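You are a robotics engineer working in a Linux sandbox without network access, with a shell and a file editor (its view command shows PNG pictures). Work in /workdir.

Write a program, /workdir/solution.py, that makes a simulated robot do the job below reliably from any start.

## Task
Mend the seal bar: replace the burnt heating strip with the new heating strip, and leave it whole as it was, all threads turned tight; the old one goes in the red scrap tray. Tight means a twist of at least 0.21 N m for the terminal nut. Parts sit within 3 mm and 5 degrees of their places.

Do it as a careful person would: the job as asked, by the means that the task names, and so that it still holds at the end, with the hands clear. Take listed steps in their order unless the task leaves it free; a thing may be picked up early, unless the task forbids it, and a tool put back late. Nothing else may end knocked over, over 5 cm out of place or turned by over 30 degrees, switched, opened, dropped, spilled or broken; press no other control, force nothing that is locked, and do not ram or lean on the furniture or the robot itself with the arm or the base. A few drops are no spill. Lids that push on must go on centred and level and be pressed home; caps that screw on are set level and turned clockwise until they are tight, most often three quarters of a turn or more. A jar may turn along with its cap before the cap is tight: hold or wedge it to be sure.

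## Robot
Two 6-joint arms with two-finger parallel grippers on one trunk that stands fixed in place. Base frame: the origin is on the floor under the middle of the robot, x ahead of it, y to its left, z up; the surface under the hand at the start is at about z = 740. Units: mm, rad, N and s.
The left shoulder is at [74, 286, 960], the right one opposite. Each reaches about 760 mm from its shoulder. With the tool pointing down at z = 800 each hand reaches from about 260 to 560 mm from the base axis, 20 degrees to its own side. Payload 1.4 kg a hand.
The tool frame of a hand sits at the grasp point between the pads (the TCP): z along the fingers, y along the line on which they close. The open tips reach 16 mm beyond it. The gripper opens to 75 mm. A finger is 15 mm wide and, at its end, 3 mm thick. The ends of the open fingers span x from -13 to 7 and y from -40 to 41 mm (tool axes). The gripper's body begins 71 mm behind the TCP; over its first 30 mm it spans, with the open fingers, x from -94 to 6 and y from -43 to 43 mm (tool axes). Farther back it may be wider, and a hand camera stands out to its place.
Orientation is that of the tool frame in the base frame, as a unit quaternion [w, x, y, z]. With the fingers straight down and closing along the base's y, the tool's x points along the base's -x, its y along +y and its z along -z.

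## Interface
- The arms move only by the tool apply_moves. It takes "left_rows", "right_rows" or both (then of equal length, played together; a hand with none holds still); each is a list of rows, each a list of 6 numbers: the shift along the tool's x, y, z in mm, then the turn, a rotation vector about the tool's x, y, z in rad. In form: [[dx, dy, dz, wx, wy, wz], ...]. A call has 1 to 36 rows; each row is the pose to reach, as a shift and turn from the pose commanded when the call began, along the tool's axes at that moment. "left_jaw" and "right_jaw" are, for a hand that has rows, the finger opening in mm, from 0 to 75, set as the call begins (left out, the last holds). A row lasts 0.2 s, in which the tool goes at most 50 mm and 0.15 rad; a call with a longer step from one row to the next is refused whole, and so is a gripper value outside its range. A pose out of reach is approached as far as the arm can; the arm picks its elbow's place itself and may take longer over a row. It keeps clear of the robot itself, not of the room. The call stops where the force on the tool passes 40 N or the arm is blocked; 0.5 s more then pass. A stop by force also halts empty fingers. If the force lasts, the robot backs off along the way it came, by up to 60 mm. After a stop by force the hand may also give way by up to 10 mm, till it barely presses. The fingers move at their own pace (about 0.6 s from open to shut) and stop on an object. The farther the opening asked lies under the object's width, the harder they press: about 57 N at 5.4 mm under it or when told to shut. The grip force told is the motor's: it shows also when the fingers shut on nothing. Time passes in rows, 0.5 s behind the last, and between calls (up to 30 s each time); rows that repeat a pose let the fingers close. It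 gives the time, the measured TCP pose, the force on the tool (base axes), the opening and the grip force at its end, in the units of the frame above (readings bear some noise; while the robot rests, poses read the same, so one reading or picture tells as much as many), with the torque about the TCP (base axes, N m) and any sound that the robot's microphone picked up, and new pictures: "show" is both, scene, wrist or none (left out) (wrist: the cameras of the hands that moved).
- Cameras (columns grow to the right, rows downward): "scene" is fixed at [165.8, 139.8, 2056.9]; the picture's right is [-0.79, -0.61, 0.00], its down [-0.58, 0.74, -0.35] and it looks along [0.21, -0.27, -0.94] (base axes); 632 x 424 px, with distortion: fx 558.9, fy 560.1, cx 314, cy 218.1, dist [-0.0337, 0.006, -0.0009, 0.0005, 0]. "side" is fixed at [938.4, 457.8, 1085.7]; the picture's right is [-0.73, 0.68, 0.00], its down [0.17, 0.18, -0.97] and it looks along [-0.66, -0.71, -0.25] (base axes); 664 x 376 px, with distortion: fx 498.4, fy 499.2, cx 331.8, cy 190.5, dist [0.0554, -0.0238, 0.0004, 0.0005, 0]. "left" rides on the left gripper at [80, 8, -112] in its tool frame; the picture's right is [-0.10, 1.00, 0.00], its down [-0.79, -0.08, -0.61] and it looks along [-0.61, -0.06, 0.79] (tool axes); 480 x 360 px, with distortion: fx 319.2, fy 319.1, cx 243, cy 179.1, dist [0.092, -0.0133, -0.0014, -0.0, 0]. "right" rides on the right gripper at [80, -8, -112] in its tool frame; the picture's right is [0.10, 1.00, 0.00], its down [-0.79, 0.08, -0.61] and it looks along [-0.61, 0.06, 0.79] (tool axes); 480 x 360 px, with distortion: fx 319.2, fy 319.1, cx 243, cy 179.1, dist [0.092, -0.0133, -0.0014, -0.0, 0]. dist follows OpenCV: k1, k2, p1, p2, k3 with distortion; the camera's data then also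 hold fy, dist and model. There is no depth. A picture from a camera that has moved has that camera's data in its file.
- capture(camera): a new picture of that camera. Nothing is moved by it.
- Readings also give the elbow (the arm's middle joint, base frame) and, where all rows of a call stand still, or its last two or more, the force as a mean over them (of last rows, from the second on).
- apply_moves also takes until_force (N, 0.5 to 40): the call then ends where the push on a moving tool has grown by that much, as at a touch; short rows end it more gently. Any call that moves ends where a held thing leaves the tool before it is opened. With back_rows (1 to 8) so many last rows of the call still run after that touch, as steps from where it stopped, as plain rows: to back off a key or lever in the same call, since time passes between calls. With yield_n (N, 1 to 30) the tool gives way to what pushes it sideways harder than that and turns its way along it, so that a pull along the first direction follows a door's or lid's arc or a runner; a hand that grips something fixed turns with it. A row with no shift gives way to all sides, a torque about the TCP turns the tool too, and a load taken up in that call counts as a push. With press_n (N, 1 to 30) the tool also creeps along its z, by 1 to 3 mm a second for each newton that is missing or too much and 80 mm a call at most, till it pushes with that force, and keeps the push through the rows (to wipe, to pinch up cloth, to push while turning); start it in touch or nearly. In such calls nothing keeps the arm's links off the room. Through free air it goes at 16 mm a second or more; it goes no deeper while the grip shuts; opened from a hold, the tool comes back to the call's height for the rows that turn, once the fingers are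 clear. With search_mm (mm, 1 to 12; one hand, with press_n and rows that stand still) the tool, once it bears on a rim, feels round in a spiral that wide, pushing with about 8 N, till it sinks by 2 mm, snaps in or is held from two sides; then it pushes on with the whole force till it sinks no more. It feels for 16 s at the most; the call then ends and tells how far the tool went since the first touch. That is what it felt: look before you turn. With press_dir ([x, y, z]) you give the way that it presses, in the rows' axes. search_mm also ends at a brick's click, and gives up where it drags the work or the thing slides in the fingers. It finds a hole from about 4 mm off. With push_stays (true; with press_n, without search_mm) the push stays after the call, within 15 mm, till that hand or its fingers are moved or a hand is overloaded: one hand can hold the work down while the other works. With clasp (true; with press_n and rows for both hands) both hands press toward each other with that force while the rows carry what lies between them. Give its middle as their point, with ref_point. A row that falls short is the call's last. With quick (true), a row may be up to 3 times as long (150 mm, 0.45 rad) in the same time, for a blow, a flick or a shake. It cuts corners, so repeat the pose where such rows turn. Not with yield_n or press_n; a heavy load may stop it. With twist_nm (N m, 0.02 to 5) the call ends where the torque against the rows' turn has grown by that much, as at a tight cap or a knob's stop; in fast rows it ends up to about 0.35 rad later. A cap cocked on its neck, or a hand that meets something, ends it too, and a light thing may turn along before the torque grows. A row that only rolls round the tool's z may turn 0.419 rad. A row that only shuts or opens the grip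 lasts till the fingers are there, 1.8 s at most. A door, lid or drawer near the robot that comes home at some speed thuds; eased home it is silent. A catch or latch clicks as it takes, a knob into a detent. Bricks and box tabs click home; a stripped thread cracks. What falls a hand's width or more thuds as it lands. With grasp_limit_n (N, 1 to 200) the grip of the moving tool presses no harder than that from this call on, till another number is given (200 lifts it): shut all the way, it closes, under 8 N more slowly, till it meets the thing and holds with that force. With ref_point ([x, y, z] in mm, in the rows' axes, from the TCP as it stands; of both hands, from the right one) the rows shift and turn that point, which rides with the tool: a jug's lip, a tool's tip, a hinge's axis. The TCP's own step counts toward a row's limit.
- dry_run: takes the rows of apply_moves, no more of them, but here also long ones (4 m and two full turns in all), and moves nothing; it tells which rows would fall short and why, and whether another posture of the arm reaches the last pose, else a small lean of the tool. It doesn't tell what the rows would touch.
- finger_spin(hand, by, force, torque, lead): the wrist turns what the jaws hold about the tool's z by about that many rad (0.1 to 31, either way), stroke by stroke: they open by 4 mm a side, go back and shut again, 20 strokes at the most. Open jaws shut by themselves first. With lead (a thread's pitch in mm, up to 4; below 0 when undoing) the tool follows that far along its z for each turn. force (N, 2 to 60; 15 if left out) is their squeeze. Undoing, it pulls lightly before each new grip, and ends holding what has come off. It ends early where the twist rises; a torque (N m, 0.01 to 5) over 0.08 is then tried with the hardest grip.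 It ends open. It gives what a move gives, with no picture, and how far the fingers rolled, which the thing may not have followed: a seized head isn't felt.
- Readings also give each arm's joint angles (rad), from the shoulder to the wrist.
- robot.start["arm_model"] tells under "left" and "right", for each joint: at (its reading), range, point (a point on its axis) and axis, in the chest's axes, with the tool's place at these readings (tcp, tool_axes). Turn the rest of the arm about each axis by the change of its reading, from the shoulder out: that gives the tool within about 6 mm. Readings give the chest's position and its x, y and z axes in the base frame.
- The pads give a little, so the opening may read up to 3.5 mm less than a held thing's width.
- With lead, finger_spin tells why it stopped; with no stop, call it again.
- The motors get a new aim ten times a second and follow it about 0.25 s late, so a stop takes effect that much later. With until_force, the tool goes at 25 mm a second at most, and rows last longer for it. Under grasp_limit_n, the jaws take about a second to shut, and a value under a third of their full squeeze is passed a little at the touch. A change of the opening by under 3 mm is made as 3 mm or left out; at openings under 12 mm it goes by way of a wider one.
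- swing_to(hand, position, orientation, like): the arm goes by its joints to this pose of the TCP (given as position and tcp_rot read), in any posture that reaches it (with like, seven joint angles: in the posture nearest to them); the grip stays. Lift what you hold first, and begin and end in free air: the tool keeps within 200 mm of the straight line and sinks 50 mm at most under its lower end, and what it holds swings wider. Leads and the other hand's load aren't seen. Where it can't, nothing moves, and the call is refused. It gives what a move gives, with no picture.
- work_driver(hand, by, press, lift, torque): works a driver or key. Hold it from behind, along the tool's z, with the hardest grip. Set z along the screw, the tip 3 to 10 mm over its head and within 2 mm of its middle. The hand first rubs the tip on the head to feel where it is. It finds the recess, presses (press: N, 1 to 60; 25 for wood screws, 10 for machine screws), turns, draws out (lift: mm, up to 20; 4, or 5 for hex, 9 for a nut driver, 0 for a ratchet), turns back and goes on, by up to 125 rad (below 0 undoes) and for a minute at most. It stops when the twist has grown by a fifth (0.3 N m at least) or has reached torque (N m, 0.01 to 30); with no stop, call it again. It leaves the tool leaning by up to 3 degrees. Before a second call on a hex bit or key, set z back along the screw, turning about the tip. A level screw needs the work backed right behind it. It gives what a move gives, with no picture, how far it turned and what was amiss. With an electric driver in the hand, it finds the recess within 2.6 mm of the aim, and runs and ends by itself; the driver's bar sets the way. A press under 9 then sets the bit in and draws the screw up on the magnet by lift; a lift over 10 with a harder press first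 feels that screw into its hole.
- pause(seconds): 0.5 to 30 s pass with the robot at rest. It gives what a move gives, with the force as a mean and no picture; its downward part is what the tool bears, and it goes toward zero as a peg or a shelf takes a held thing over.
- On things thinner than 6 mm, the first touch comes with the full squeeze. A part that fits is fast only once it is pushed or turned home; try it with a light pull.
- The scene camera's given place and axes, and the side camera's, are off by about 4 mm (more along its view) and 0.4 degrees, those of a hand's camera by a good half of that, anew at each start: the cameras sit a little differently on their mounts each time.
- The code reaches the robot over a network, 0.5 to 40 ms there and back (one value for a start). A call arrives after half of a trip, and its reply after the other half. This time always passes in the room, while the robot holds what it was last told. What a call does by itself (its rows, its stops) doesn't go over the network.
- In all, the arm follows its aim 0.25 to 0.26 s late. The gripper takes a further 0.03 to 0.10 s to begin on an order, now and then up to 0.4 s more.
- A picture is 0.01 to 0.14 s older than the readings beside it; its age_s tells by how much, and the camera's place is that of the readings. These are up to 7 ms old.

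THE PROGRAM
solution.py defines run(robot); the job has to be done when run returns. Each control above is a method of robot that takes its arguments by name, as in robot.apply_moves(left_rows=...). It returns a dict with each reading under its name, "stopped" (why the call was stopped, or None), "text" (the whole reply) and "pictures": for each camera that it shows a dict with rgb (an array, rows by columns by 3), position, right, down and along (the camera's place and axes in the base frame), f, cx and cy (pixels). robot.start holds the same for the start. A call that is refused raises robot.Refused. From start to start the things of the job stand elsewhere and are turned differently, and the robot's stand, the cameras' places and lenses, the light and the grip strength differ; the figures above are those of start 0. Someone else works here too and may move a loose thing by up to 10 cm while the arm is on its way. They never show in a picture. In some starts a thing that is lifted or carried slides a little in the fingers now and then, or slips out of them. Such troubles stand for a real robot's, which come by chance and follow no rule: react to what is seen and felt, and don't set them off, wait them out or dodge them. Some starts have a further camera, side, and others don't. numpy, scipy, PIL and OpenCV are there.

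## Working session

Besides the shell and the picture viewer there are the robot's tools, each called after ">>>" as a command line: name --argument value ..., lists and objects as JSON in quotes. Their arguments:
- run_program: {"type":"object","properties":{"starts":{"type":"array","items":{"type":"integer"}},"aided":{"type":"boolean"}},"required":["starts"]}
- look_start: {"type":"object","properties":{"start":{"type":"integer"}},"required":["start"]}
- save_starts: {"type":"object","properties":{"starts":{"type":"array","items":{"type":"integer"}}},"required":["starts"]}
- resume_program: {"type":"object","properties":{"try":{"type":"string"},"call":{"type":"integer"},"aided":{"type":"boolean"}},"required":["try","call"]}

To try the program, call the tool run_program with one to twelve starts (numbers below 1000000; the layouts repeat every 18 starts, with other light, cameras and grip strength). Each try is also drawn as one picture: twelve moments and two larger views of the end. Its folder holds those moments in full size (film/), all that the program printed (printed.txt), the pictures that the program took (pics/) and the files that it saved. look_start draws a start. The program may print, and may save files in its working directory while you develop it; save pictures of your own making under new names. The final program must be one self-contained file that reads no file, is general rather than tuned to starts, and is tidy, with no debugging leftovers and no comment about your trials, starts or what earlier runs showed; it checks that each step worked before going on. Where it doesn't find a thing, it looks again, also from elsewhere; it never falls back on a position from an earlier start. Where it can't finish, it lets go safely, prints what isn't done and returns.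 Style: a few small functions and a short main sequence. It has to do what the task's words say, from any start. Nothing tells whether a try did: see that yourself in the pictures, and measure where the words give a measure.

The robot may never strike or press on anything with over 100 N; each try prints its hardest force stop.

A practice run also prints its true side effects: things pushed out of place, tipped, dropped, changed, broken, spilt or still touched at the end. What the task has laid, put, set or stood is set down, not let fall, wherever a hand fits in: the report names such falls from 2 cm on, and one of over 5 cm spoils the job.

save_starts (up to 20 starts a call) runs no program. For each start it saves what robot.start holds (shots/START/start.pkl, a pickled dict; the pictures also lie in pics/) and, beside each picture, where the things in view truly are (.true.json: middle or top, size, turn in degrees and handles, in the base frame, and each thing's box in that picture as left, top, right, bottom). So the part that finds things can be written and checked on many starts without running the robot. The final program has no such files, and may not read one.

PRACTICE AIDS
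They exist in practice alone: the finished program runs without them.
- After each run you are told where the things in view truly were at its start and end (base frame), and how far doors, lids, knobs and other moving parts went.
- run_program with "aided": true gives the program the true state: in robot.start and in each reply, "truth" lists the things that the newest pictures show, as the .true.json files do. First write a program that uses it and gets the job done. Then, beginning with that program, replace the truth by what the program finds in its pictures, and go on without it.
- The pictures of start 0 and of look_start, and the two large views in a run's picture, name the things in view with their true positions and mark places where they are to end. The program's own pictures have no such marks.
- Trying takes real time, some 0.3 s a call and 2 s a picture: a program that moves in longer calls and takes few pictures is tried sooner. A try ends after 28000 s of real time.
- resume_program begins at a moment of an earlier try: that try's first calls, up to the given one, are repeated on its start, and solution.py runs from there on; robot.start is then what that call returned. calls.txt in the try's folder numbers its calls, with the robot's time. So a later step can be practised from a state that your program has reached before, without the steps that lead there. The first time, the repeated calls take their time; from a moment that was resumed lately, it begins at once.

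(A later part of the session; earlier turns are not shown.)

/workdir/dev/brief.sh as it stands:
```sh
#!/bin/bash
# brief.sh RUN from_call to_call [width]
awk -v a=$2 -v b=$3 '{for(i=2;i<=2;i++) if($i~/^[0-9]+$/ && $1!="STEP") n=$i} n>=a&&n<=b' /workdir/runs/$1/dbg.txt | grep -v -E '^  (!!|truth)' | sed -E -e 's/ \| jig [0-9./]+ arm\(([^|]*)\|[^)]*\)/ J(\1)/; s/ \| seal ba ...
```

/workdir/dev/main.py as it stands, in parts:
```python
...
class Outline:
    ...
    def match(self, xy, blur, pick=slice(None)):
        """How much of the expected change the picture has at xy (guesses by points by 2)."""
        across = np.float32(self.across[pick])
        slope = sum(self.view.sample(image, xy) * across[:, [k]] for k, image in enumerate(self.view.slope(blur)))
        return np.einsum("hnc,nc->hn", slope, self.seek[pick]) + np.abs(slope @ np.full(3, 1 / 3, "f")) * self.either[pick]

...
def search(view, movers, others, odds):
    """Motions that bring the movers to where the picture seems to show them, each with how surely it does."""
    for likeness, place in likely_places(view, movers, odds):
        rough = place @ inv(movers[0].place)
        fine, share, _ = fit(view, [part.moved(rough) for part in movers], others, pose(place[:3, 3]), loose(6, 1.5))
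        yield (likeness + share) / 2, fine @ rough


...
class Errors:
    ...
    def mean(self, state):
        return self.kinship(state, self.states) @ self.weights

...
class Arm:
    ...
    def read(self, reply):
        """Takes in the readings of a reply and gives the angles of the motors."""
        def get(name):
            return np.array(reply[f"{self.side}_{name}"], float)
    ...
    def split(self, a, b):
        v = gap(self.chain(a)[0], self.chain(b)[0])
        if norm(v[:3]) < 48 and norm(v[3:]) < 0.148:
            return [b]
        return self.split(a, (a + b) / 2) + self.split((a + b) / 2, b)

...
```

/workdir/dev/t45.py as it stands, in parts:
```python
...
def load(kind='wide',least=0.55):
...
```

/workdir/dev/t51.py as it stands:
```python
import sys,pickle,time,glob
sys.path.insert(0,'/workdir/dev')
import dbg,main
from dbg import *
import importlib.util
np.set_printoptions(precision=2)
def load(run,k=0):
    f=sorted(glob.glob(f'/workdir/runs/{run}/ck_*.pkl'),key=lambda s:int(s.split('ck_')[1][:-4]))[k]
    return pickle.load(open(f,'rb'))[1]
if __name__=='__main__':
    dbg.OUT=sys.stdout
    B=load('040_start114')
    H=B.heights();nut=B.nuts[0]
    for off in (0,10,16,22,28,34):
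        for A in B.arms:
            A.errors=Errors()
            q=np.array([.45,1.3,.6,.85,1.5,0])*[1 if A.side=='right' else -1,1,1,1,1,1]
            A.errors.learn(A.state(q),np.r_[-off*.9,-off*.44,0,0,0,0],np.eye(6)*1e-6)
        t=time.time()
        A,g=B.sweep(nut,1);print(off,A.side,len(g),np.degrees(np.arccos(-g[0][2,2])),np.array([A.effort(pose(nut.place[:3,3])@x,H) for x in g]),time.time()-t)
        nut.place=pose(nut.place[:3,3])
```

View /workdir/view/m1.jpg

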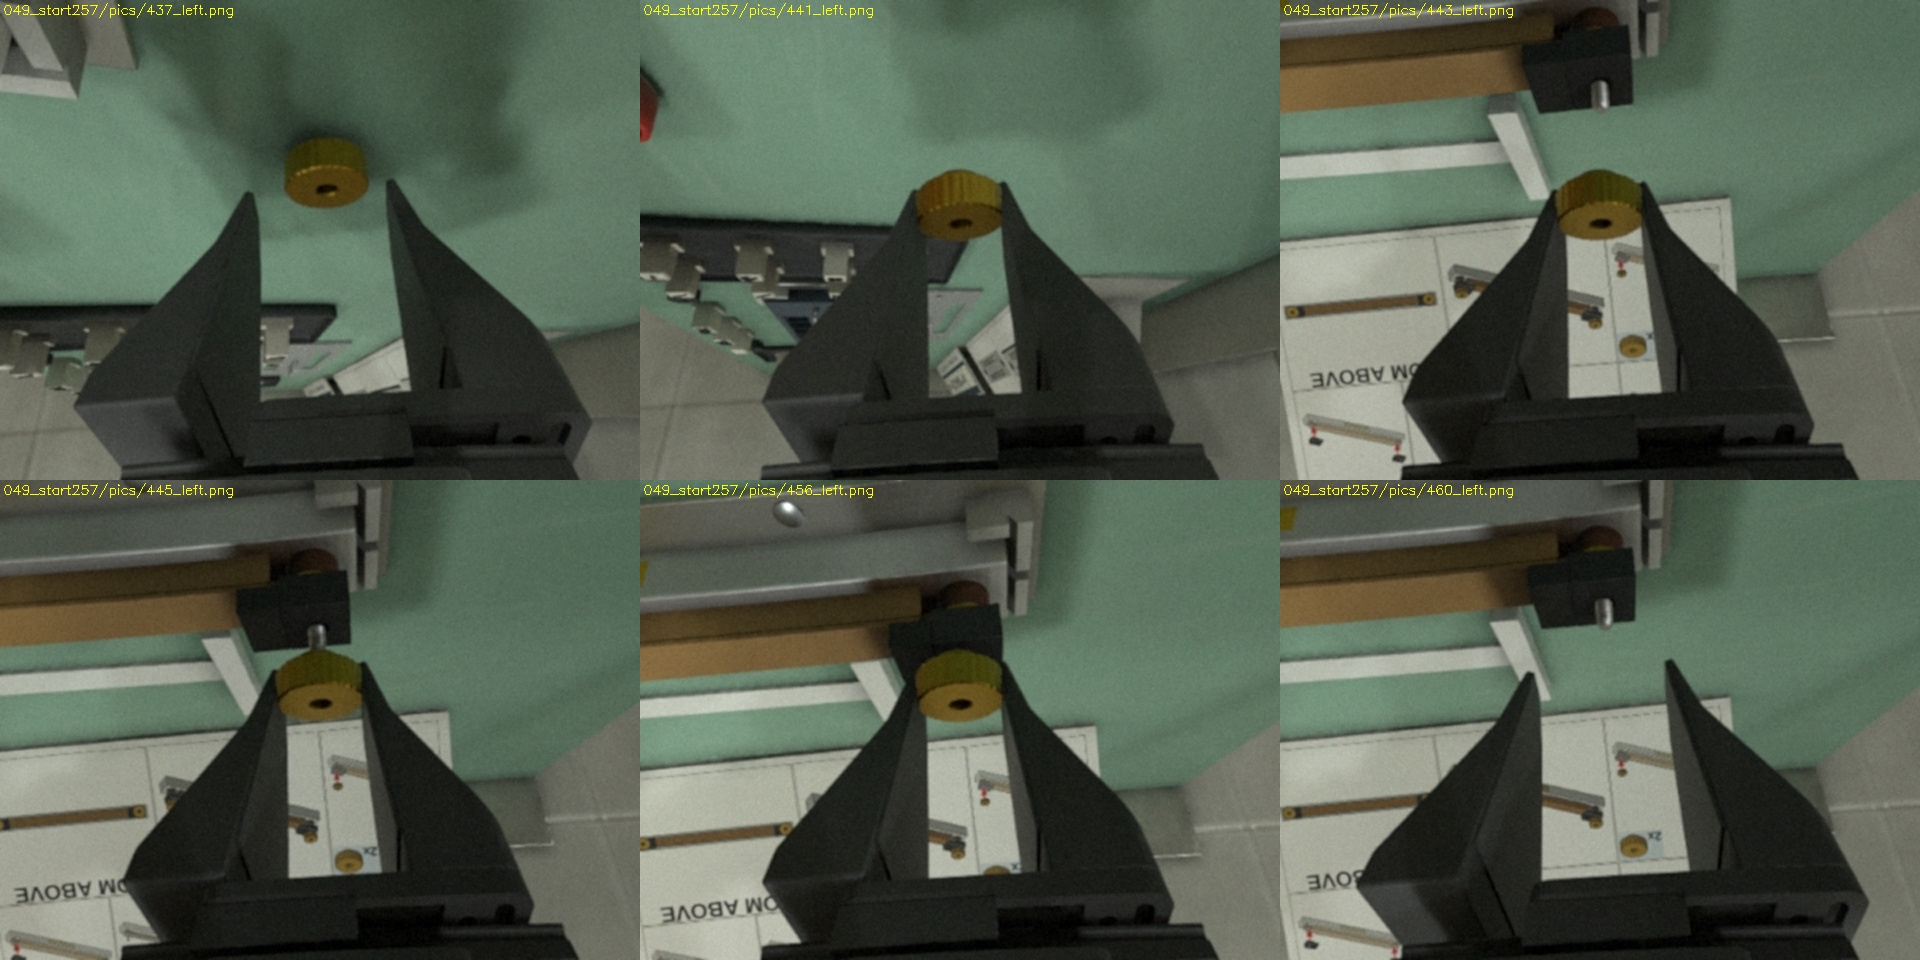

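```bash
cd /workdir; cat > dev/t77.py <<'X'
import re,sys,glob
import numpy as np
fin={}
for d in sorted(glob.glob('runs/%s_start*'%(sys.argv[1] if len(sys.argv)>1 else '04[478]'))):
    k=None;L=open(d+'/dbg.txt').read().split('\n');err={};stops=[];offs=[]
    for i,l in enumerate(L):
        if l.startswith('STEP'): k=int(l.split()[1]);taps=0
        m=re.match(r'\s+move \d+ (\w) \((\S+) (\S+) (\S+)\|(\S+) (\S+) (\S+)\).*jaw (\S+)',l)
        if m and k in (9,10,11,13): err.setdefault(k,[]).append((m.group(1),float(m.group(7))))
        if '!!' in l and k==12: stops.append(re.search(r'\((\w)\w+ hand',l).group(1) if 'hand)' in l else '?')
        if l.startswith('    at'): taps+=1
        if l.startswith('  held') and L[i+1].startswith('    at'):
            v=[float(x) for x in re.findall(r'-?\d+\.?\d*',L[i+1])[:3]];fin.setdefault({7:'strip',8:'cover',9:'clamp',10:'clamp'}.get(k,'nut'),[]).append(round(np.hypot(*v[:2]),1))
            if k>10: offs.append('%d:%d taps %.1f'%(k,taps,np.hypot(*v[:2])))
    if 13 in err and err[13][0][0] not in stops: print(d[5:],{k:v[0][0]+'%.1f'%np.mean([x[1] for x in v[:2]]) for k,v in err.items()},''.join(stops),offs)
for k,v in fin.items(): print(k,len(v),np.percentile(v,[50,90]),sorted(map(float,v))[-10:])
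X
python dev/t77.py; python - <<'X'
import pickle
L=pickle.load(open('/workdir/runs/043_start131/log.pkl','rb'))
for l in L:
    if l['r'].get('stopped'): print(l['n'],l['r']['text'][:600]);break
X
```

```text
044_start140 {9: 'r-0.1', 10: 'r-0.2', 11: 'l-0.1', 13: 'r0.3'} lll ['11:2 taps 1.3', '13:2 taps 0.7']
044_start145 {9: 'r-0.2', 10: 'r0.4', 11: 'l0.1', 13: 'r-0.2'} l ['11:2 taps 0.6', '13:2 taps 0.9']
044_start149 {9: 'r0.1', 10: 'l0.1', 11: 'r-0.1', 13: 'l0.1'} r ['11:2 taps 1.5', '13:10 taps 3.3']
044_start154 {9: 'r0.1', 10: 'l0.0', 11: 'r0.1', 13: 'l-0.1'} r ['11:4 taps 1.2', '13:4 taps 1.0']
044_start156 {9: 'r-0.2', 10: 'l-0.2', 11: 'r0.1', 13: 'l-0.2'} rr ['11:5 taps 2.2', '13:6 taps 0.9']
047_start10110 {9: 'r0.1', 10: 'l-0.0', 11: 'r0.0', 13: 'l-0.2'} r ['11:2 taps 0.7', '13:2 taps 0.8']
047_start3403 {9: 'r0.1', 10: 'r0.1', 11: 'l0.1', 13: 'r-0.1'} l ['11:2 taps 0.6', '13:2 taps 1.5']
047_start6706 {9: 'r0.2', 10: 'l0.1', 11: 'r0.1', 13: 'l0.0'} r ['11:2 taps 0.2', '13:4 taps 2.0']
048_start20003 {9: 'r0.2', 10: 'l0.0', 11: 'r-0.1', 13: 'l0.1'} r ['11:2 taps 1.6', '13:4 taps 3.6']
048_start20006 {9: 'r0.1', 10: 'r-0.1', 11: 'l-0.1', 13: 'r-0.2'} l ['11:3 taps 2.8', '13:2 taps 1.1']
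048_start20009 {9: 'r-0.1', 10: 'r0.1', 11: 'l0.0', 13: 'r0.2'} ll ['11:2 taps 0.7', '13:2 taps 0.9']
048_start20012 {9: 'r-0.1', 10: 'r-0.1', 11: 'l-0.1', 13: 'r1.0'} llll ['11:2 taps 1.7', '13:11 taps 6.9', '13:35 taps 2.5']
strip 36 [1.1  2.05] [1.3, 1.4, 1.4, 1.5, 1.6, 2.0, 2.1, 2.3, 2.7, 3.3]
cover 36 [2.75 3.7 ] [3.3, 3.4, 3.5, 3.5, 3.5, 3.6, 3.8, 4.1, 4.8, 7.1]
clamp 70 [1.45 2.7 ] [2.3, 2.4, 2.7, 2.7, 2.8, 2.8, 2.8, 2.9, 3.0, 3.3]
nut 69 [1.1  2.72] [2.3, 2.5, 2.7, 2.8, 3.1, 3.2, 3.3, 3.6, 3.7, 6.9]
```

```bash
cd /workdir; grep '!!' runs/048_start20012/dbg.txt | cut -c1-330; grep -E "move [0-9]+ r \(" runs/048_start20012/dbg.txt | awk '$2>280' | cut -c1-60 | tr -s ' ' | sed 's/F.*//' | head -24 | tr '\n' ';'; python - <<'X'
import pickle,glob
for f in glob.glob('/workdir/runs/*/log.pkl'):
    try: L=pickle.load(open(f,'rb'))
    except Exception as e: continue
    for l in L:
        if isinstance(l.get('r'),dict) and l['r'].get('stopped'): print(f,l.get('n'),l['r']['text'][:420]);break
X
```

```text
  !! 366 stopped in row 15 (left hand): the torque grew by the amount asked []
  !! 415 stopped in row 18 (left hand): the torque grew by the amount asked []
  !! 417 stopped in row 3 (left hand): the torque grew by the amount asked []
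  !! 465 stopped in row 16 (left hand): the torque grew by the amount asked []
  !! 639 stopped in row 16 (right hand): the torque grew by the amount asked []
 move 286 r (-0.6 0.2 1.0|0.1 0.1 -0.2) ; move 288 r (0.8 0.0 -0.3|0.0 0.0 0.1) ; move 300 r (2.9 1.1 3.3|0.2 -0.4 0.0) ; move 398 r (-2.1 -0.7 -3.9|-0.4 0.4 0.6) ; move 448 r (1.6 -0.1 4.3|0.7 -1.1 0.2) ; move 483 r (-1.2 -4.2 -0.0|-0.6 0.1 1.2) ; move 485 r (-1.6 -2.0 0.3|-0.4 0.4 0.8) ; move 502 r (-3.3 -4.6 2.7|-0.8 0.5 1.2) ; move 523 r (-1.5 -7.1 3.7|-1.0 0.5 0.9) ; move 525 r (2.1 -2.7 -1.6|-0.7 -0.4 0.7) ; move 531 r (-1.1 -2.6 2.7|-0.0 0.1 1.4) ; move 543 r (-0.2 0.0 -1.8|-0.3 -0.4 0.7) ; move 545 r (-1.2 -0.2 -2.8|-0.2 -0.5 0.2) ; move 551 r (-0.2 -1.6 2.8|0.3 -0.0 1.2) ; move 563 r (-0.6 -1.2 -0.2|-0.3 -0.1 0.4) ; move 565 r (0.4 1.9 -2.1|-0.1 0.2 0.4) ; move 594 r (-1.9 -0.7 1.6|-0.1 0.0 -0.1) ; move 608 r (-5.3 -2.7 -3.2|-0.5 0.5 0.0) ; move 609 r (-2.3 1.7 0.1|0.5 0.4 0.0) ; move 610 r (-3.7 -2.6 -1.7|-0.6 0.2 -0.1) ; move 611 r (-1.6 0.5 0.9|0.1 0.1 0.0) ; move 612 r (-3.3 -2.2 -2.0|-0.6 0.2 -0.1) ; move 613 r (-1.6 0.3 0.1|0.3 0.2 0.2) ; move 614 r (-4.3 -2.7 -1.3|-0.6 0.4 -0.0) ;/workdir/runs/022_start4/log.pkl 384 t: 759.6
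left_position: [246.4, 299.0, 1004.8]
left_tcp_rot: [0.001, -0.004, 1.0, -0.004]
left_ft_force: [0.4, 0.5, -0.2]
left_mean force: [-0.34, 0.56, -0.15]
left_moment: [-0.03, -0.01, -0.05]
left_opening: 75.0
left_grasp_force: 0.0
left_joint angles: [-0.002, -0.155, 0.0, 1.869, 1.426, 1.562, 0.005]
left_elbow: [39.0, 299.8, 1221.1]
right_position: [262.0, -247.0, 810.8]
right_tcp_rot: [-0.009, -0.418, 0.908, -0.
/workdir/runs/037_start65/log.pkl 198 t: 553.3
left_position: [249.2, 297.5, 1008.3]
left_tcp_rot: [0.024, 0.001, 0.999, -0.023]
left_ft_force: [1.8, -0.3, 1.1]
left_moment: [0.0, -0.01, 0.0]
left_opening: 43.7
left_grasp_force: 0.1
left_joint angles: [-0.023, -0.185, 0.0, 1.873, 1.407, 1.524, -0.024]
left_elbow: [31.1, 299.0, 1218.9]
right_position: [412.3, -96.0, 824.3]
right_tcp_rot: [-0.018, -0.404, 0.914, -0.005]
right_ft_force: [2.3, 1.6, -2.5]
rig
/workdir/runs/035_start56/log.pkl 395 t: 876.5
left_position: [254.0, 295.9, 1008.2]
left_tcp_rot: [0.023, -0.001, 1.0, 0.014]
left_ft_force: [0.1, 0.2, -0.3]
left_moment: [-0.01, 0.0, 0.03]
left_opening: 43.9
left_grasp_force: 0.0
left_joint angles: [0.038, -0.166, 0.0, 1.857, 1.405, 1.6, 0.04]
left_elbow: [36.8, 301.1, 1220.0]
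right_position: [478.0, -24.7, 815.1]
right_tcp_rot: [0.181, 0.05, 0.981, -0.037]
right_ft_force: [0.7, 0.8, 2.2]
right_moment:
/workdir/runs/014_start21/log.pkl 1 t: 1.6
left_position: [268.6, 419.5, 975.6]
left_tcp_rot: [-0.02, -0.144, 0.989, 0.001]
left_ft_force: [0.4, -0.6, -0.6]
left_moment: [0.01, 0.05, 0.02]
left_opening: 45.1
left_grasp_force: 0.0
left_joint angles: [-0.476, 0.077, 0.0, 1.772, 1.332, 1.585, -0.187]
left_elbow: [96.2, 318.0, 1223.1]
right_position: [305.9, -320.7, 966.9]
right_tcp_rot: [-0.006, -0.006, 1.0, 0.005]
right_ft_force: [0.2, -0.4, 0.0]
right_m
/workdir/runs/031_start51/log.pkl 128 t: 431.1
left_position: [243.3, 303.0, 1004.2]
left_tcp_rot: [-0.002, 0.006, 1.0, 0.004]
left_ft_force: [-0.2, 0.1, -0.5]
left_moment: [0.0, -0.03, -0.02]
left_opening: 74.9
left_grasp_force: 0.0
left_joint angles: [-0.003, -0.164, 0.0, 1.88, 1.429, 1.58, -0.016]
left_elbow: [36.9, 300.1, 1219.9]
right_position: [441.3, -332.1, 849.7]
right_tcp_rot: [0.0, -0.006, 1.0, 0.021]
right_ft_force: [0.4, -0.2, -0.5]
right_mo
/workdir/runs/026_start4/log.pkl 348 t: 826.3
left_position: [247.3, 295.6, 1006.5]
left_tcp_rot: [0.034, -0.006, 0.999, 0.011]
left_ft_force: [0.2, 0.1, -0.3]
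left_moment: [-0.01, -0.01, 0.02]
left_opening: 44.4
left_grasp_force: 0.0
left_joint angles: [0.035, -0.211, 0.0, 1.899, 1.388, 1.595, 0.047]
left_elbow: [25.0, 301.1, 1218.0]
right_position: [477.2, -21.2, 815.0]
right_tcp_rot: [0.191, -0.018, 0.981, -0.021]
right_ft_force: [1.2, 2.6, 1.6]
righ
/workdir/runs/004_start4/log.pkl 33 t: 257.4
left_position: [293.9, 406.4, 964.1]
left_tcp_rot: [-0.006, 0.0, 1.0, 0.005]
left_ft_force: [-0.4, 0.2, 1.6]
left_mean force: [-0.36, -0.03, -0.11]
left_moment: [0.0, -0.03, 0.02]
left_opening: 75.0
left_grasp_force: 0.0
left_joint angles: [-0.358, 0.106, 0.0, 1.778, 1.264, 1.585, -0.36]
left_elbow: [105.0, 316.8, 1222.9]
right_position: [263.9, -250.0, 808.2]
right_tcp_rot: [0.012, -0.095, 0.995, -0.043]
ri
/workdir/runs/027_start4/log.pkl 378 t: 828.7
left_position: [247.1, 295.8, 1006.5]
left_tcp_rot: [0.035, -0.006, 0.999, 0.01]
left_ft_force: [0.5, -0.8, -1.0]
left_moment: [0.05, -0.01, 0.0]
left_opening: 44.4
left_grasp_force: 0.0
left_joint angles: [0.031, -0.213, 0.0, 1.901, 1.386, 1.593, 0.044]
left_elbow: [24.0, 301.1, 1218.0]
right_position: [478.1, -21.1, 815.3]
right_tcp_rot: [0.191, -0.048, 0.98, -0.014]
right_ft_force: [2.9, 2.0, 1.5]
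right_m
/workdir/runs/041_start3/log.pkl 98 t: 450.4
left_position: [252.7, 303.0, 1004.1]
left_tcp_rot: [0.0, 0.0, 1.0, 0.004]
left_ft_force: [0.1, -1.5, -0.2]
left_moment: [0.0, -0.01, 0.01]
left_opening: 75.0
left_grasp_force: 0.0
left_joint angles: [-0.007, -0.131, 0.0, 1.852, 1.422, 1.578, -0.007]
left_elbow: [46.1, 300.0, 1221.8]
right_position: [277.2, -416.8, 771.6]
right_tcp_rot: [0.28, 0.564, 0.693, -0.35]
right_ft_force: [-2.6, 0.2, 6.3]
right_momen
/workdir/runs/014_start28/log.pkl 1 t: 3.6
left_position: [198.4, 484.5, 997.8]
left_tcp_rot: [0.013, -0.503, 0.864, -0.015]
left_ft_force: [0.2, -2.2, -1.2]
left_moment: [-0.01, 0.0, -0.04]
left_opening: 45.1
left_grasp_force: 0.1
left_joint angles: [-0.97, 0.0, 0.0, 1.754, 1.377, 1.531, 0.084]
left_elbow: [71.0, 317.0, 1224.0]
right_position: [310.1, -125.3, 995.9]
right_tcp_rot: [0.004, -0.002, 1.0, 0.0]
right_ft_force: [-0.2, 0.6, -0.3]
right_momen
/workdir/runs/028_start4/log.pkl 365 t: 843.8
left_position: [247.2, 295.5, 1006.6]
left_tcp_rot: [0.034, -0.006, 0.999, 0.011]
left_ft_force: [0.6, -0.1, -0.2]
left_moment: [0.03, -0.01, 0.0]
left_opening: 44.4
left_grasp_force: 0.0
left_joint angles: [0.035, -0.211, 0.0, 1.899, 1.388, 1.595, 0.047]
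left_elbow: [25.0, 300.8, 1218.1]
right_position: [482.2, -13.3, 811.1]
right_tcp_rot: [-0.134, 0.767, -0.612, -0.14]
right_ft_force: [-4.1, -2.2, -2.0]
ri
/workdir/runs/014_start30/log.pkl 1 t: 3.3
left_position: [265.3, 440.3, 991.5]
left_tcp_rot: [0.05, -0.397, 0.911, -0.097]
left_ft_force: [1.8, -2.8, -1.3]
left_moment: [0.03, -0.04, -0.02]
left_opening: 45.0
left_grasp_force: 0.0
left_joint angles: [-0.754, 0.04, 0.0, 1.752, 1.321, 1.354, 0.07]
left_elbow: [82.0, 321.0, 1224.0]
right_position: [309.4, -119.6, 967.9]
right_tcp_rot: [-0.001, -0.002, 1.0, 0.006]
right_ft_force: [-0.6, 0.1, -0.7]
right_m
```

```bash
cd /workdir; cat > solution.py <<'X'
import numpy as np
def run(robot):
    def go(s):
        return robot.apply_moves(right_rows=[[0,s*20*k,0,0,0,0] for k in (1,2,3)])
    def cycle(stop):
        go(-1)
        if stop:
            r=robot.apply_moves(left_rows=[[0,0,0,0,0,stop*0.1*k] for k in range(1,8)],twist_nm=0.02)
            if not r['stopped']:
                r=robot.apply_moves(left_rows=[[0,stop*10*k,0,0,0,0] for k in range(1,8)],until_force=0.5)
            print(r['stopped'],r['right_position'])
        r=go(1);print(stop,r['right_position'],r['right_joint angles'])
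    for stop in (0,0,0,1,-1,1,-1,0,0): cycle(stop)
X
```

```text
(no output)
```

>>> run_program --starts '[0]' --aided true

```text
start 0: the program ran to its end; ended at 37 s after 26 calls; force stops 0; side effects: none; picture: runs/050_start0/film.png
truly, at the start (base frame, mm): new heating strip middle [526.0, -239.0, 756.0], turned -132.0 degrees; non-stick cover middle [439.0, -206.0, 775.0], turned -135.0 degrees; end clamp middle [546.0, -99.0, 787.0], turned -135.0 degrees; end clamp middle [333.0, -312.0, 787.0], turned 45.0 degrees; terminal nut middle [551.0, -94.0, 802.0], turned -135.0 degrees; terminal nut middle [327.0, -318.0, 802.0], turned -135.0 degrees; burnt heating strip middle [439.0, -206.0, 778.0], turned -135.0 degrees; scrap top [377.0, -72.0, 744.0], turned -139.0 degrees; red scrap tray middle [377.0, -72.0, 752.0], turned -139.0 degrees; seal bar middle [439.0, -206.0, 775.0], turned -135.0 degrees; strip rest middle [544.0, -256.0, 747.0], turned -132.0 degrees; leaflet middle [582.0, -495.0, 873.0], turned -142.0 degrees; figure six type block middle [81.0, -503.0, 761.0], turned -135.0 degrees; figure eight type block middle [128.0, -549.0, 761.0], turned -135.0 degrees; figure seven type block middle [175.0, -596.0, 761.0], turned -135.0 degrees
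truly, at the end (base frame, mm): new heating strip middle [526.0, -239.0, 756.0], turned -132.0 degrees; non-stick cover middle [439.0, -206.0, 775.0], turned -135.0 degrees; end clamp middle [546.0, -99.0, 787.0], turned -135.0 degrees; end clamp middle [333.0, -312.0, 787.0], turned 45.0 degrees; terminal nut middle [551.0, -94.0, 802.0], turned -135.0 degrees; terminal nut middle [327.0, -318.0, 802.0], turned -135.0 degrees; burnt heating strip middle [439.0, -206.0, 778.0], turned -135.0 degrees; scrap top [377.0, -72.0, 744.0], turned -139.0 degrees; red scrap tray middle [377.0, -72.0, 752.0], turned -139.0 degrees; seal bar middle [439.0, -206.0, 775.0], turned -135.0 degrees; strip rest middle [544.0, -256.0, 747.0], turned -132.0 degrees; leaflet middle [582.0, -495.0, 873.0], turned -142.0 degrees; figure six type block middle [81.0, -503.0, 761.0], turned -135.0 degrees; figure eight type block middle [128.0, -549.0, 761.0], turned -135.0 degrees
0 [306.6, -246.8, 1000.8] [0.178, 0.094, 0.0, 1.646, 1.407, 1.566, 0.176]
0 [307.8, -244.6, 1002.5] [0.185, 0.094, 0.0, 1.637, 1.407, 1.566, 0.183]
0 [306.6, -245.2, 1001.5] [0.183, 0.094, 0.0, 1.644, 1.407, 1.566, 0.183]
stopped in row 1 (left hand): the force on the tool changed by as much as was asked; the commanded pose now lies on the row's line, as far along as the tool got [311.2, -302.8, 1000.7]
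1 [308.2, -244.7, 999.7] [0.185, 0.103, 0.0, 1.641, 1.405, 1.566, 0.185]
stopped in row 1 (left hand): the force on the tool changed by as much as was asked; the commanded pose now lies on the row's line, as far along as the tool got [312.8, -301.0, 999.5]
-1 [310.2, -243.1, 999.9] [0.187, 0.112, 0.0, 1.63, 1.407, 1.566, 0.19]
stopped in row 1 (left hand): the force on the tool changed by as much as was asked; the commanded pose now lies on the row's line, as far along as the tool got [315.0, -300.0, 999.4]
1 [310.6, -241.6, 998.3] [0.192, 0.119, 0.0, 1.628, 1.405, 1.566, 0.195]
stopped in row 1 (left hand): the force on the tool changed by as much as was asked; the commanded pose now lies on the row's line, as far along as the tool got [314.8, -299.3, 998.3]
-1 [313.6, -239.8, 998.0] [0.195, 0.131, 0.0, 1.614, 1.407, 1.566, 0.201]
0 [313.4, -240.7, 998.1] [0.194, 0.129, 0.0, 1.618, 1.405, 1.566, 0.199]
0 [313.2, -241.3, 998.0] [0.192, 0.126, 0.0, 1.621, 1.403, 1.566, 0.197]
```

```bash
cd /workdir; dev/brief.sh 048_start53016 440 500 150 | tr '\n' ';' | cut -c1-2600; echo; echo; dev/brief.sh 048_start42015 284 345 150 | tr '\n' ';' | cut -c1-2600; cat > solution.py <<'X'
import numpy as np
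def run(robot):
    def go(s):
        return robot.apply_moves(right_rows=[[0,s*20*k,0,0,0,0] for k in (1,2,3)])
    def cycle(stop):
        go(-1)
        if stop:
            r=robot.apply_moves(left_rows=[[0,0,-40*k,0,0,0] for k in range(1,9)])
            print(r['stopped'],[l[:200] for l in r['text'].split('\n') if 'reach' in l])
            robot.apply_moves(left_rows=[[0,0,40*k,0,0,0] for k in range(1,2)])
        r=go(1);print(stop,r['right_position'],r['right_joint angles'])
    for stop in (0,0,1,-1,1,-1,0): cycle(stop)
X
```

```text
 look 440 | terminal 0.71 -0.3 -1.4 0.0 -1.7°; move 441 r (5.4 -1.9 1.8|0.1 -0.5 0.4) F [1.5 0. 1. ] M 0.02 jaw 44.6; move 442 r F [-1.8 0.9 0.8] M 0.03 jaw 27.1; move 443 r (4.8 -2.0 -0.3|-0.1 -0.1 -0.2) F [-0.3 1.1 -2.7] M 0.01 jaw 27.1; look 444 | load 0.67(-0.5 0.2 -0.0|0.1 -0.2 0); look 446 J(0.1 0.3 0)| load 0.62/0.69(-0.7 0.3 0.1|0.2 -0.1 0) at [-154.6 -1.3 93.5]; look 448 J(-0.0 0.4 0.1)| load 0.65(-0.4 0.2 -0.1|0.0 -0.2 0) at [-154.3 -2.9 74.7]; at [ 4.9 5.1 -1.2] ; at [ 5.9 -2.6 0. ] ; at [4.5 0.1 0.1] ; at [ 4.7 -3.1 0. ] ; at [6.1 0.3 0.1] ; at [ 2.8 -1.9 0. ] ; at [ 5.4 -1.7 -0.4] ; at [ 3.5 2. -0.4] ; at [ 4.4 -4.8 -0.2] ; at [ 7.6 0.6 -0.3] ; at [ 3.4 -0.1 -0.1] ; at [ 7.2 -3.7 -0.1] ; at [ 5.9 2.4 -0.4] ; at [ 1.3 -2.7 -0.5] ; at [ 7.8 -0.9 -0.5] ; at [ 2.9 2.1 -0.3] ; at [ 5.1 -4.8 -0.3] ; at [ 8.2 1.7 -0.3] ; at [ 1.6 -1.6 -0.4] ; at [ 8.9 -5. -5.2] ; at [ 4.8 3. -0.4] ; at [ 3.9 -4.1 -0.5] ; at [10.1 -1. -5.3] ; at [ 3.3 2.2 -0.6] ; at [ 7.1 -7. -4.7] ; at [ 7.2 3.2 -0.4] ; at [ 1.3 -2.9 -0.5] ; at [ 9.3 -2.4 -4.6] ; at [ 2.7 3.3 -0.3] ; MISHAP 477 the terminal nut does not go on sink<descend<thread<transfer<refit<persist; look 481 | load 0.66(-0.8 0.2 -0.1|0.1 -0.1 0); move 483 r (5.4 -1.6 3.9|-0.0 -0.7 0) F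 [-0.7 -0.3 1.3] M -0.01 jaw 27.1; look 486 | terminal 0.75 6.2 -3.2 0.0 -1.4°; plan 0.8s cost 0.3 right lean 0 grip [-1.2 0. 17.2] to [ 397.3 -249.2 794. ] 15; plan 1.1s cost 0.3 right lean 0 grip [-1.2 0. 17.2] to [ 397.3 -249.2 794. ] 15; look 489 | terminal 0.76 -0.8 -1.7 0.0 0.9°; look 491 | terminal 0.72 0.0 0.5 0.0 0.1°; move 492 r (4.3 -2.5 3.3|-0.3 -0.7 0.2) F [1. 0.4 0.3] M 0.00 jaw 43.9; move 493 r F [-1.5 0.4 1. ] M 0.03 jaw 27.1; move 494 r (5.0 -1.8 0.1|-0.1 -0.2 -0.1) F [ 0.7 1. -1.6] M -0.02 jaw 27.1; look 495 | load 0.64/0.71(0.2 0.2 0.1|0.0 -0.2 0); look 497 J(0.3 -1.0 0.1)| load 0.64/0.68(-0.1 0.4 0.2|0.2 -0.1 0) at [-154.7 -1.6 95.5]; look 499 J(0.3 -0.0 0.2)| load 0.68(-0.1 0.4 0.2|0.1 -0.0 0) at [-155.9 -1.4 73.2]; at [ 4.1 5.9 -1.1] ; at [ 4.9 -1. -0.1] ; at [ 3.1 0.3 -0.2] ; at [ 4.5 -3.6 -0.3] ; at [ 5.3 1.6 -0.3] ; at [ 2.1 -2.7 -0.4] ; at [ 5.6 -0.7 -0.3] ; at [ 1. 1.6 -4.7] ;


 move 284 r (-1.5 1.7 1.4|0.3 0.3 -0.1) F [-1.5 2.6 2.6] M 0.05 jaw 42.4; move 285 r F [-0.4 0.7 2. ] M 0.01 jaw 25.3; move 286 r (0.3 -0.1 -0.2|-0.2 -0.3 0.1) F [ 1.9 -0.5 -2.2] M 0.01 jaw 25.3; look 287 | load 0.78(-0.2 0.0 0.3|0.0 -0.1 -0); look 289 J(-0.1 0.1 -0)| load 0.72(-0.5 0.0 0.4|0.0 0.0 0) at [-154.2 -1.1 95.6]; look 291 J(-0.1 0.4 -0)| load 0.70(-0.4 0.0 0.4|0.0 0.1 0.1) at [-157.2 0.4 72.2]; at [ 1.4 6. -1.2] ; at [ 1.4 0.8 -6.5] ; at [ 1.1 -0.3 0.1] ; at [ 1.2 0.6 -0. ] ; at [ 1.6 -1. -0.2] ; at [3.2 0.6 0. ] ; at [ 1.2 -1. -0.3] ; at [ 3. -0.5 -0.1] ; at [ 2.5 1.3 -0.2] ; at [ 0.5 -0.5 -0.2] ; at [ 2.9 1. -0.1] ; at [ 1. -0.3 -0.3] ; at [ 0.7 -1.5 -0.4] ; at [ 2.9 1. -0.1] ; at [ 0.6 -0.9 -0. ] ; at [3.1 0.6 0.1] ; at [ 0.6 0.8 -0.3] ; at [ 0.7 -1.3 -0.2] ; at [ 2.8 1.2 -0.5] ; at [ 0.4 -1.2 -0.3] ; at [ 2.6 -0.6 -0.3] ; at [ 3.2 1.6 -0.3] ; at [ 0.4 -1.3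 -0.2] ; at [ 3.2 1. -0.4] ; at [ 0.5 0.6 -0.5] ; at [ 0.4 -1.5 -0.3] ; at [ 3.5 1.4 -0.5] ; at [ 0.4 -1. -0.3] ; at [ 2.9 0.4 -0.3] ; at [ 2.6 2.2 -0.4] ; MISHAP 321 the end clamp does not go on sink<descend<thread<transfer<refit<persist; look 325 | load 0.77(-0.3 0.0 0.2|0.0 -0.1 -0); move 327 r (-0.5 -0.0 3.7|0.0 0.3 -0) F [0.1 0.1 3.8] M -0.03 jaw 25.3; look 330 | end clamp 0.62 0.5 1.7 0.0 0.5°; plan 0.7s cost 1.8 right lean 0 grip [ 0.8 0. 16.7] to [ 252.7 -323.8 780. ] 45; plan 0.5s cost 1.8 right lean 0 grip [ 0.8 0. 16.7] to [ 252.7 -323.8 780. ] 45; look 333 | end clamp 0.66 -0.2 0.1 0.0 -0.0°; look 335 | end clamp 0.69 -1.3 -1.9 0.0 -0.3°; move 336 r (-0.6 0.2 1.4|0.0 -0.1 -0.2) F [-0.2 0.8 3.2] M -0.04 jaw 42.2; move 337 r F [0.1 0.1 3.8] M -0.01 jaw 25.3; move 338 r (0.1 -1.5 -0.1|-0.2 -0.0 0.2) F [ 0.1 -0.4 -1.4] M -0.04 jaw 25.3; look 339 | load 0.80(-0.5 0.0 0.3|0.1 -0.1 -0); look 341 J(0.1 -0.2 -0)| load 0.74(-0.8 0.0 0.4|0.0 0.0 -0) at [-153.7 -1.6 95.5]; look 343 J(-0.0 0.9 -0)| load 0.69(-0.7 0.0 0.3|0.0 0.0 0) at [-158.7 -0. 73.1]; at [ 2.2 6.8 -0.9] ; at [ 1.3 -0.8 -6.4] ; at [ 1.4 -0.6 -0.2] ; at [ 1.3 0.3 -0.3] ; at [ 0.4 -1.3 -0.2] ; at [ 2.3 1.2 -6.8] ;
```

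>>> run_program --starts '[0]' --aided true

```text
start 0: the program ran to its end; ended at 22 s after 22 calls; force stops 0; side effects: none; picture: runs/051_start0/film.png
truly, at the start (base frame, mm): new heating strip middle [526.0, -239.0, 756.0], turned -132.0 degrees; non-stick cover middle [439.0, -206.0, 775.0], turned -135.0 degrees; end clamp middle [546.0, -99.0, 787.0], turned -135.0 degrees; end clamp middle [333.0, -312.0, 787.0], turned 45.0 degrees; terminal nut middle [551.0, -94.0, 802.0], turned -135.0 degrees; terminal nut middle [327.0, -318.0, 802.0], turned -135.0 degrees; burnt heating strip middle [439.0, -206.0, 778.0], turned -135.0 degrees; scrap top [377.0, -72.0, 744.0], turned -139.0 degrees; red scrap tray middle [377.0, -72.0, 752.0], turned -139.0 degrees; seal bar middle [439.0, -206.0, 775.0], turned -135.0 degrees; strip rest middle [544.0, -256.0, 747.0], turned -132.0 degrees; leaflet middle [582.0, -495.0, 873.0], turned -142.0 degrees; figure six type block middle [81.0, -503.0, 761.0], turned -135.0 degrees; figure eight type block middle [128.0, -549.0, 761.0], turned -135.0 degrees; figure seven type block middle [175.0, -596.0, 761.0], turned -135.0 degrees
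truly, at the end (base frame, mm): new heating strip middle [526.0, -239.0, 756.0], turned -132.0 degrees; non-stick cover middle [439.0, -206.0, 775.0], turned -135.0 degrees; end clamp middle [546.0, -99.0, 787.0], turned -135.0 degrees; end clamp middle [333.0, -312.0, 787.0], turned 45.0 degrees; terminal nut middle [551.0, -94.0, 802.0], turned -135.0 degrees; terminal nut middle [327.0, -318.0, 802.0], turned -135.0 degrees; burnt heating strip middle [439.0, -206.0, 778.0], turned -135.0 degrees; scrap top [377.0, -72.0, 744.0], turned -139.0 degrees; seal bar middle [439.0, -206.0, 775.0], turned -135.0 degrees; red scrap tray middle [377.0, -72.0, 752.0], turned -139.0 degrees; strip rest middle [544.0, -256.0, 747.0], turned -132.0 degrees; leaflet middle [582.0, -495.0, 873.0], turned -142.0 degrees; figure six type block middle [81.0, -503.0, 761.0], turned -135.0 degrees; figure eight type block middle [128.0, -549.0, 761.0], turned -135.0 degrees; figure seven type block middle [175.0, -596.0, 761.0], turned -135.0 degrees
0 [306.6, -246.8, 1000.8] [0.178, 0.094, 0.0, 1.646, 1.407, 1.566, 0.176]
0 [307.8, -244.6, 1002.5] [0.185, 0.094, 0.0, 1.637, 1.407, 1.566, 0.183]
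None ['left hand out of reach, approached as far as the arm can: row 2 (row 2: joint 4 at its end (1 is at the shoulder); short by 27.0 mm and 0.0 rad)']
1 [308.3, -244.4, 1001.2] [0.185, 0.099, 0.0, 1.635, 1.407, 1.566, 0.183]
None ['left hand out of reach, approached as far as the arm can: row 2 (row 2: joint 4 at its end (1 is at the shoulder); short by 39.0 mm and 0.0 rad)']
-1 [308.9, -246.1, 1001.7] [0.18, 0.099, 0.0, 1.635, 1.407, 1.566, 0.178]
None ['left hand out of reach, approached as far as the arm can: row 2 (row 2: joint 4 at its end (1 is at the shoulder); short by 38.0 mm and 0.0 rad)']
1 [306.9, -246.9, 1001.2] [0.178, 0.093, 0.0, 1.646, 1.405, 1.566, 0.176]
None ['left hand out of reach, approached as far as the arm can: row 2 (row 2: joint 4 at its end (1 is at the shoulder); short by 40.0 mm and 0.0 rad)']
-1 [308.5, -247.8, 1001.4] [0.175, 0.096, 0.0, 1.641, 1.405, 1.566, 0.173]
0 [308.0, -245.0, 1001.5] [0.183, 0.096, 0.0, 1.639, 1.405, 1.566, 0.182]
```

```bash
cd /workdir; awk '$1=="STEP"{k=$2} k>=11&&k<=13' runs/048_start53016/dbg.txt | grep -E "!!|move [0-9]+ r \(|STEP|face" | sed -E 's/F \[.*M/M/' | tr -s ' ' | cut -c1-200 | awk 'NR<12||NR>66' | head -50;  awk '$1=="STEP"{k=$2} k>=13' runs/048_start53016/dbg.txt | grep -E "move [0-9]+ r \(" | sed -E 's/F \[.*//' | tr -s ' ' | sed -n 6,14p
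```

```text
STEP 11 put a nut back n=340 t=0
 move 346 r (-2.1 1.4 -0.5|0.3 0.5 0.5) M -0.05 jaw 42.2
 move 348 r (-1.3 0.9 -2.5|0.2 0.2 0.1) M -0.04 jaw 26.4
 move 356 r (-0.3 -0.9 4.2|-0.2 -0.0 0.3) M 0.07 jaw 26.4
STEP 12 tighten it n=360 t=0
 move 369 r (-0.5 0.1 -5.5|-0.2 0.0 0.0) M -0.02 jaw 44.6
 face right lean 45 11
 move 370 r (-1.7 0.5 -4.9|0.1 0.8 -0.1) M 0.08 jaw 27.1
 move 371 r (0.9 -0.6 -1.1|-0.0 -0.0 0.2) M -0.06 jaw 39.9
 move 372 r (0.2 -0.3 1.1|-0.2 -0.0 -0.1) M 0.07 jaw 26.4
 move 373 r (1.2 -0.7 -1.9|0.0 0.0 0.1) M -0.07 jaw 40.3
 move 441 r (5.4 -1.9 1.8|0.1 -0.5 0.4) M 0.02 jaw 44.6
 move 443 r (4.8 -2.0 -0.3|-0.1 -0.1 -0.2) M 0.01 jaw 27.1
 move 483 r (5.4 -1.6 3.9|-0.0 -0.7 0.0) M -0.01 jaw 27.1
 move 492 r (4.3 -2.5 3.3|-0.3 -0.7 0.2) M 0.00 jaw 43.9
 move 494 r (5.0 -1.8 0.1|-0.1 -0.2 -0.1) M -0.02 jaw 27.1
 move 508 r (0.8 -0.1 2.7|-0.1 -0.3 0.0) M 0.00 jaw 26.7
 move 508 r (0.8 -0.1 2.7|-0.1 -0.3 0.0) 
 move 521 r (0.1 1.0 1.5|0.3 0.0 0.2) 
 move 522 r (0.9 -2.0 3.8|-0.0 -0.2 0.1) 
 move 523 r (0.6 0.9 0.7|0.2 -0.1 0.4) 
 move 524 r (0.5 -1.6 2.1|-0.2 -0.2 0.1) 
 move 525 r (0.7 1.2 1.4|0.3 0.0 0.2) 
 move 526 r (1.1 -1.8 2.4|-0.3 -0.1 0.3) 
 move 527 r (1.6 0.9 0.8|0.3 -0.4 0.4) 
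 move 528 r (1.3 -2.0 2.2|-0.5 -0.2 0.5) 
```

```bash
cd /workdir; dev/brief.sh 048_start53016 424 440 120; grep '!!' runs/048_start53016/dbg.txt | cut -c1-150; python - <<'X'
import sys;sys.path.insert(0,'/workdir/dev')
from t51 import *
for run in ('048_start53016','048_start20004','048_start31014'):
  for k in (0,1,2,4,8,10,11,12,13):
    B=load(run,k);print(run[9:],k,(B.arms[1].bias*1e3).round(1))
X
```

```text
 move 424 r (-0.1 0.1 -1.0|-0.2 0.1 0.3) F [-7.6 -5.5 0. ] M 0.11 jaw 26.7
 move 425 r (2.4 -1.1 -1.3|0.0 -0.1 -0.2) F [3.3 0.9 0.1] M -0.06 jaw 39.6
 move 426 r (2.7 -7.8 -1.6|-0.1 -0.3 50.7) F [-2. -1.2 -0.1] M -0.10 jaw 26.4
 look 435 J(0.2 -0.8 -0.5)| terminal 0.63 0.5 0.2 0.1 0.0° | end clamp 0.64 0.3 0.1 0.0 0.1°
STEP 13 put a nut back n=435 t=0
 plan 0.9s cost 0.2 right lean 0 grip [-1.2 0. 17.2] to [ 397.2 -249.4 794. ] 15
 plan 1.6s cost 0.2 right lean 0 grip [-1.2 0. 17.2] to [ 397.2 -249.4 794. ] 15
 look 438 | terminal 0.75 0.2 2.6 0.0 -0.5°
 look 440 | terminal 0.71 -0.3 -1.4 0.0 -1.7°
  !! 426 stopped in row 5 (right hand): the torque grew by the amount asked []
  !! 552 stopped in row 17 (right hand): the torque grew by the amount asked []
  !! 596 stopped in row 17 (right hand): the torque grew by the amount asked []
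53016 0 [ 0.2  1.2 -1.1  1.2 -1.2  0.5]
53016 1 [ 0.4 -2.2 -1.5 -3.2  1.9  1.2]
53016 2 [ 0.5 -3.7 -1.4  0.1 -0.2  0.8]
53016 4 [-0.1 -2.7 -2.9  0.9  0.1 -0. ]
53016 8 [-0.7 -4.3 -3.4  1.1 -2.5 -0.1]
53016 10 [ 0.2 -1.8 -1.   0.2  0.3  0.6]
53016 11 [-0.9  0.  -1.3 -4.3  0.2  0. ]
53016 12 [-0.4  0.9 -7.3  0.5  0.9 -0.1]
53016 13 [ -0.1 -10.3   7.8  -9.    0.3   6.5]
20004 0 [ 0.1  1.2 -1.2 -0.9 -0.8 -0.2]
20004 1 [-1.1  2.9 -4.7  2.   1.1 -3.2]
20004 2 [-1.4 -1.7 -4.3  4.3 -1.4 -5.3]
20004 4 [-1.   1.3 -6.   5.1 -1.1 -6.4]
20004 8 [-0.8  0.7 -3.4  0.2  1.5 -2.3]
20004 10 [-0.7  0.2 -6.5  5.5  0.4 -1.9]
20004 11 [-3.  -3.3 -5.1  3.5 -3.7 -5.2]
20004 12 [-1.5 -2.2 -2.8  3.  -4.6 -3.7]
20004 13 [ 0.2 -5.5  0.5  0.6 -2.2 -0.1]
31014 0 [ 0.1  1.2 -1.2 -0.6 -1.1  0.9]
31014 1 [-0.3 -4.9  2.9 -6.1 -0.   1.5]
31014 2 [-0.7 -3.8  2.6 -1.2  0.7  1.2]
31014 4 [-1.3 -5.   4.1 -1.5  0.1 -0.9]
31014 8 [-2.5 -8.   9.  -5.9 -0.4 -0.6]
31014 10 [-2.3 -2.2  5.3 -4.2  0.5 -0.4]
31014 11 [-1.  -2.7  5.3 -6.   2.9 -0.2]
31014 12 [-1.1 -6.2  9.6 -7.6  1.6 -0.1]
31014 13 [  0.2 -10.9  10.8  -5.1   1.4   4.7]
```

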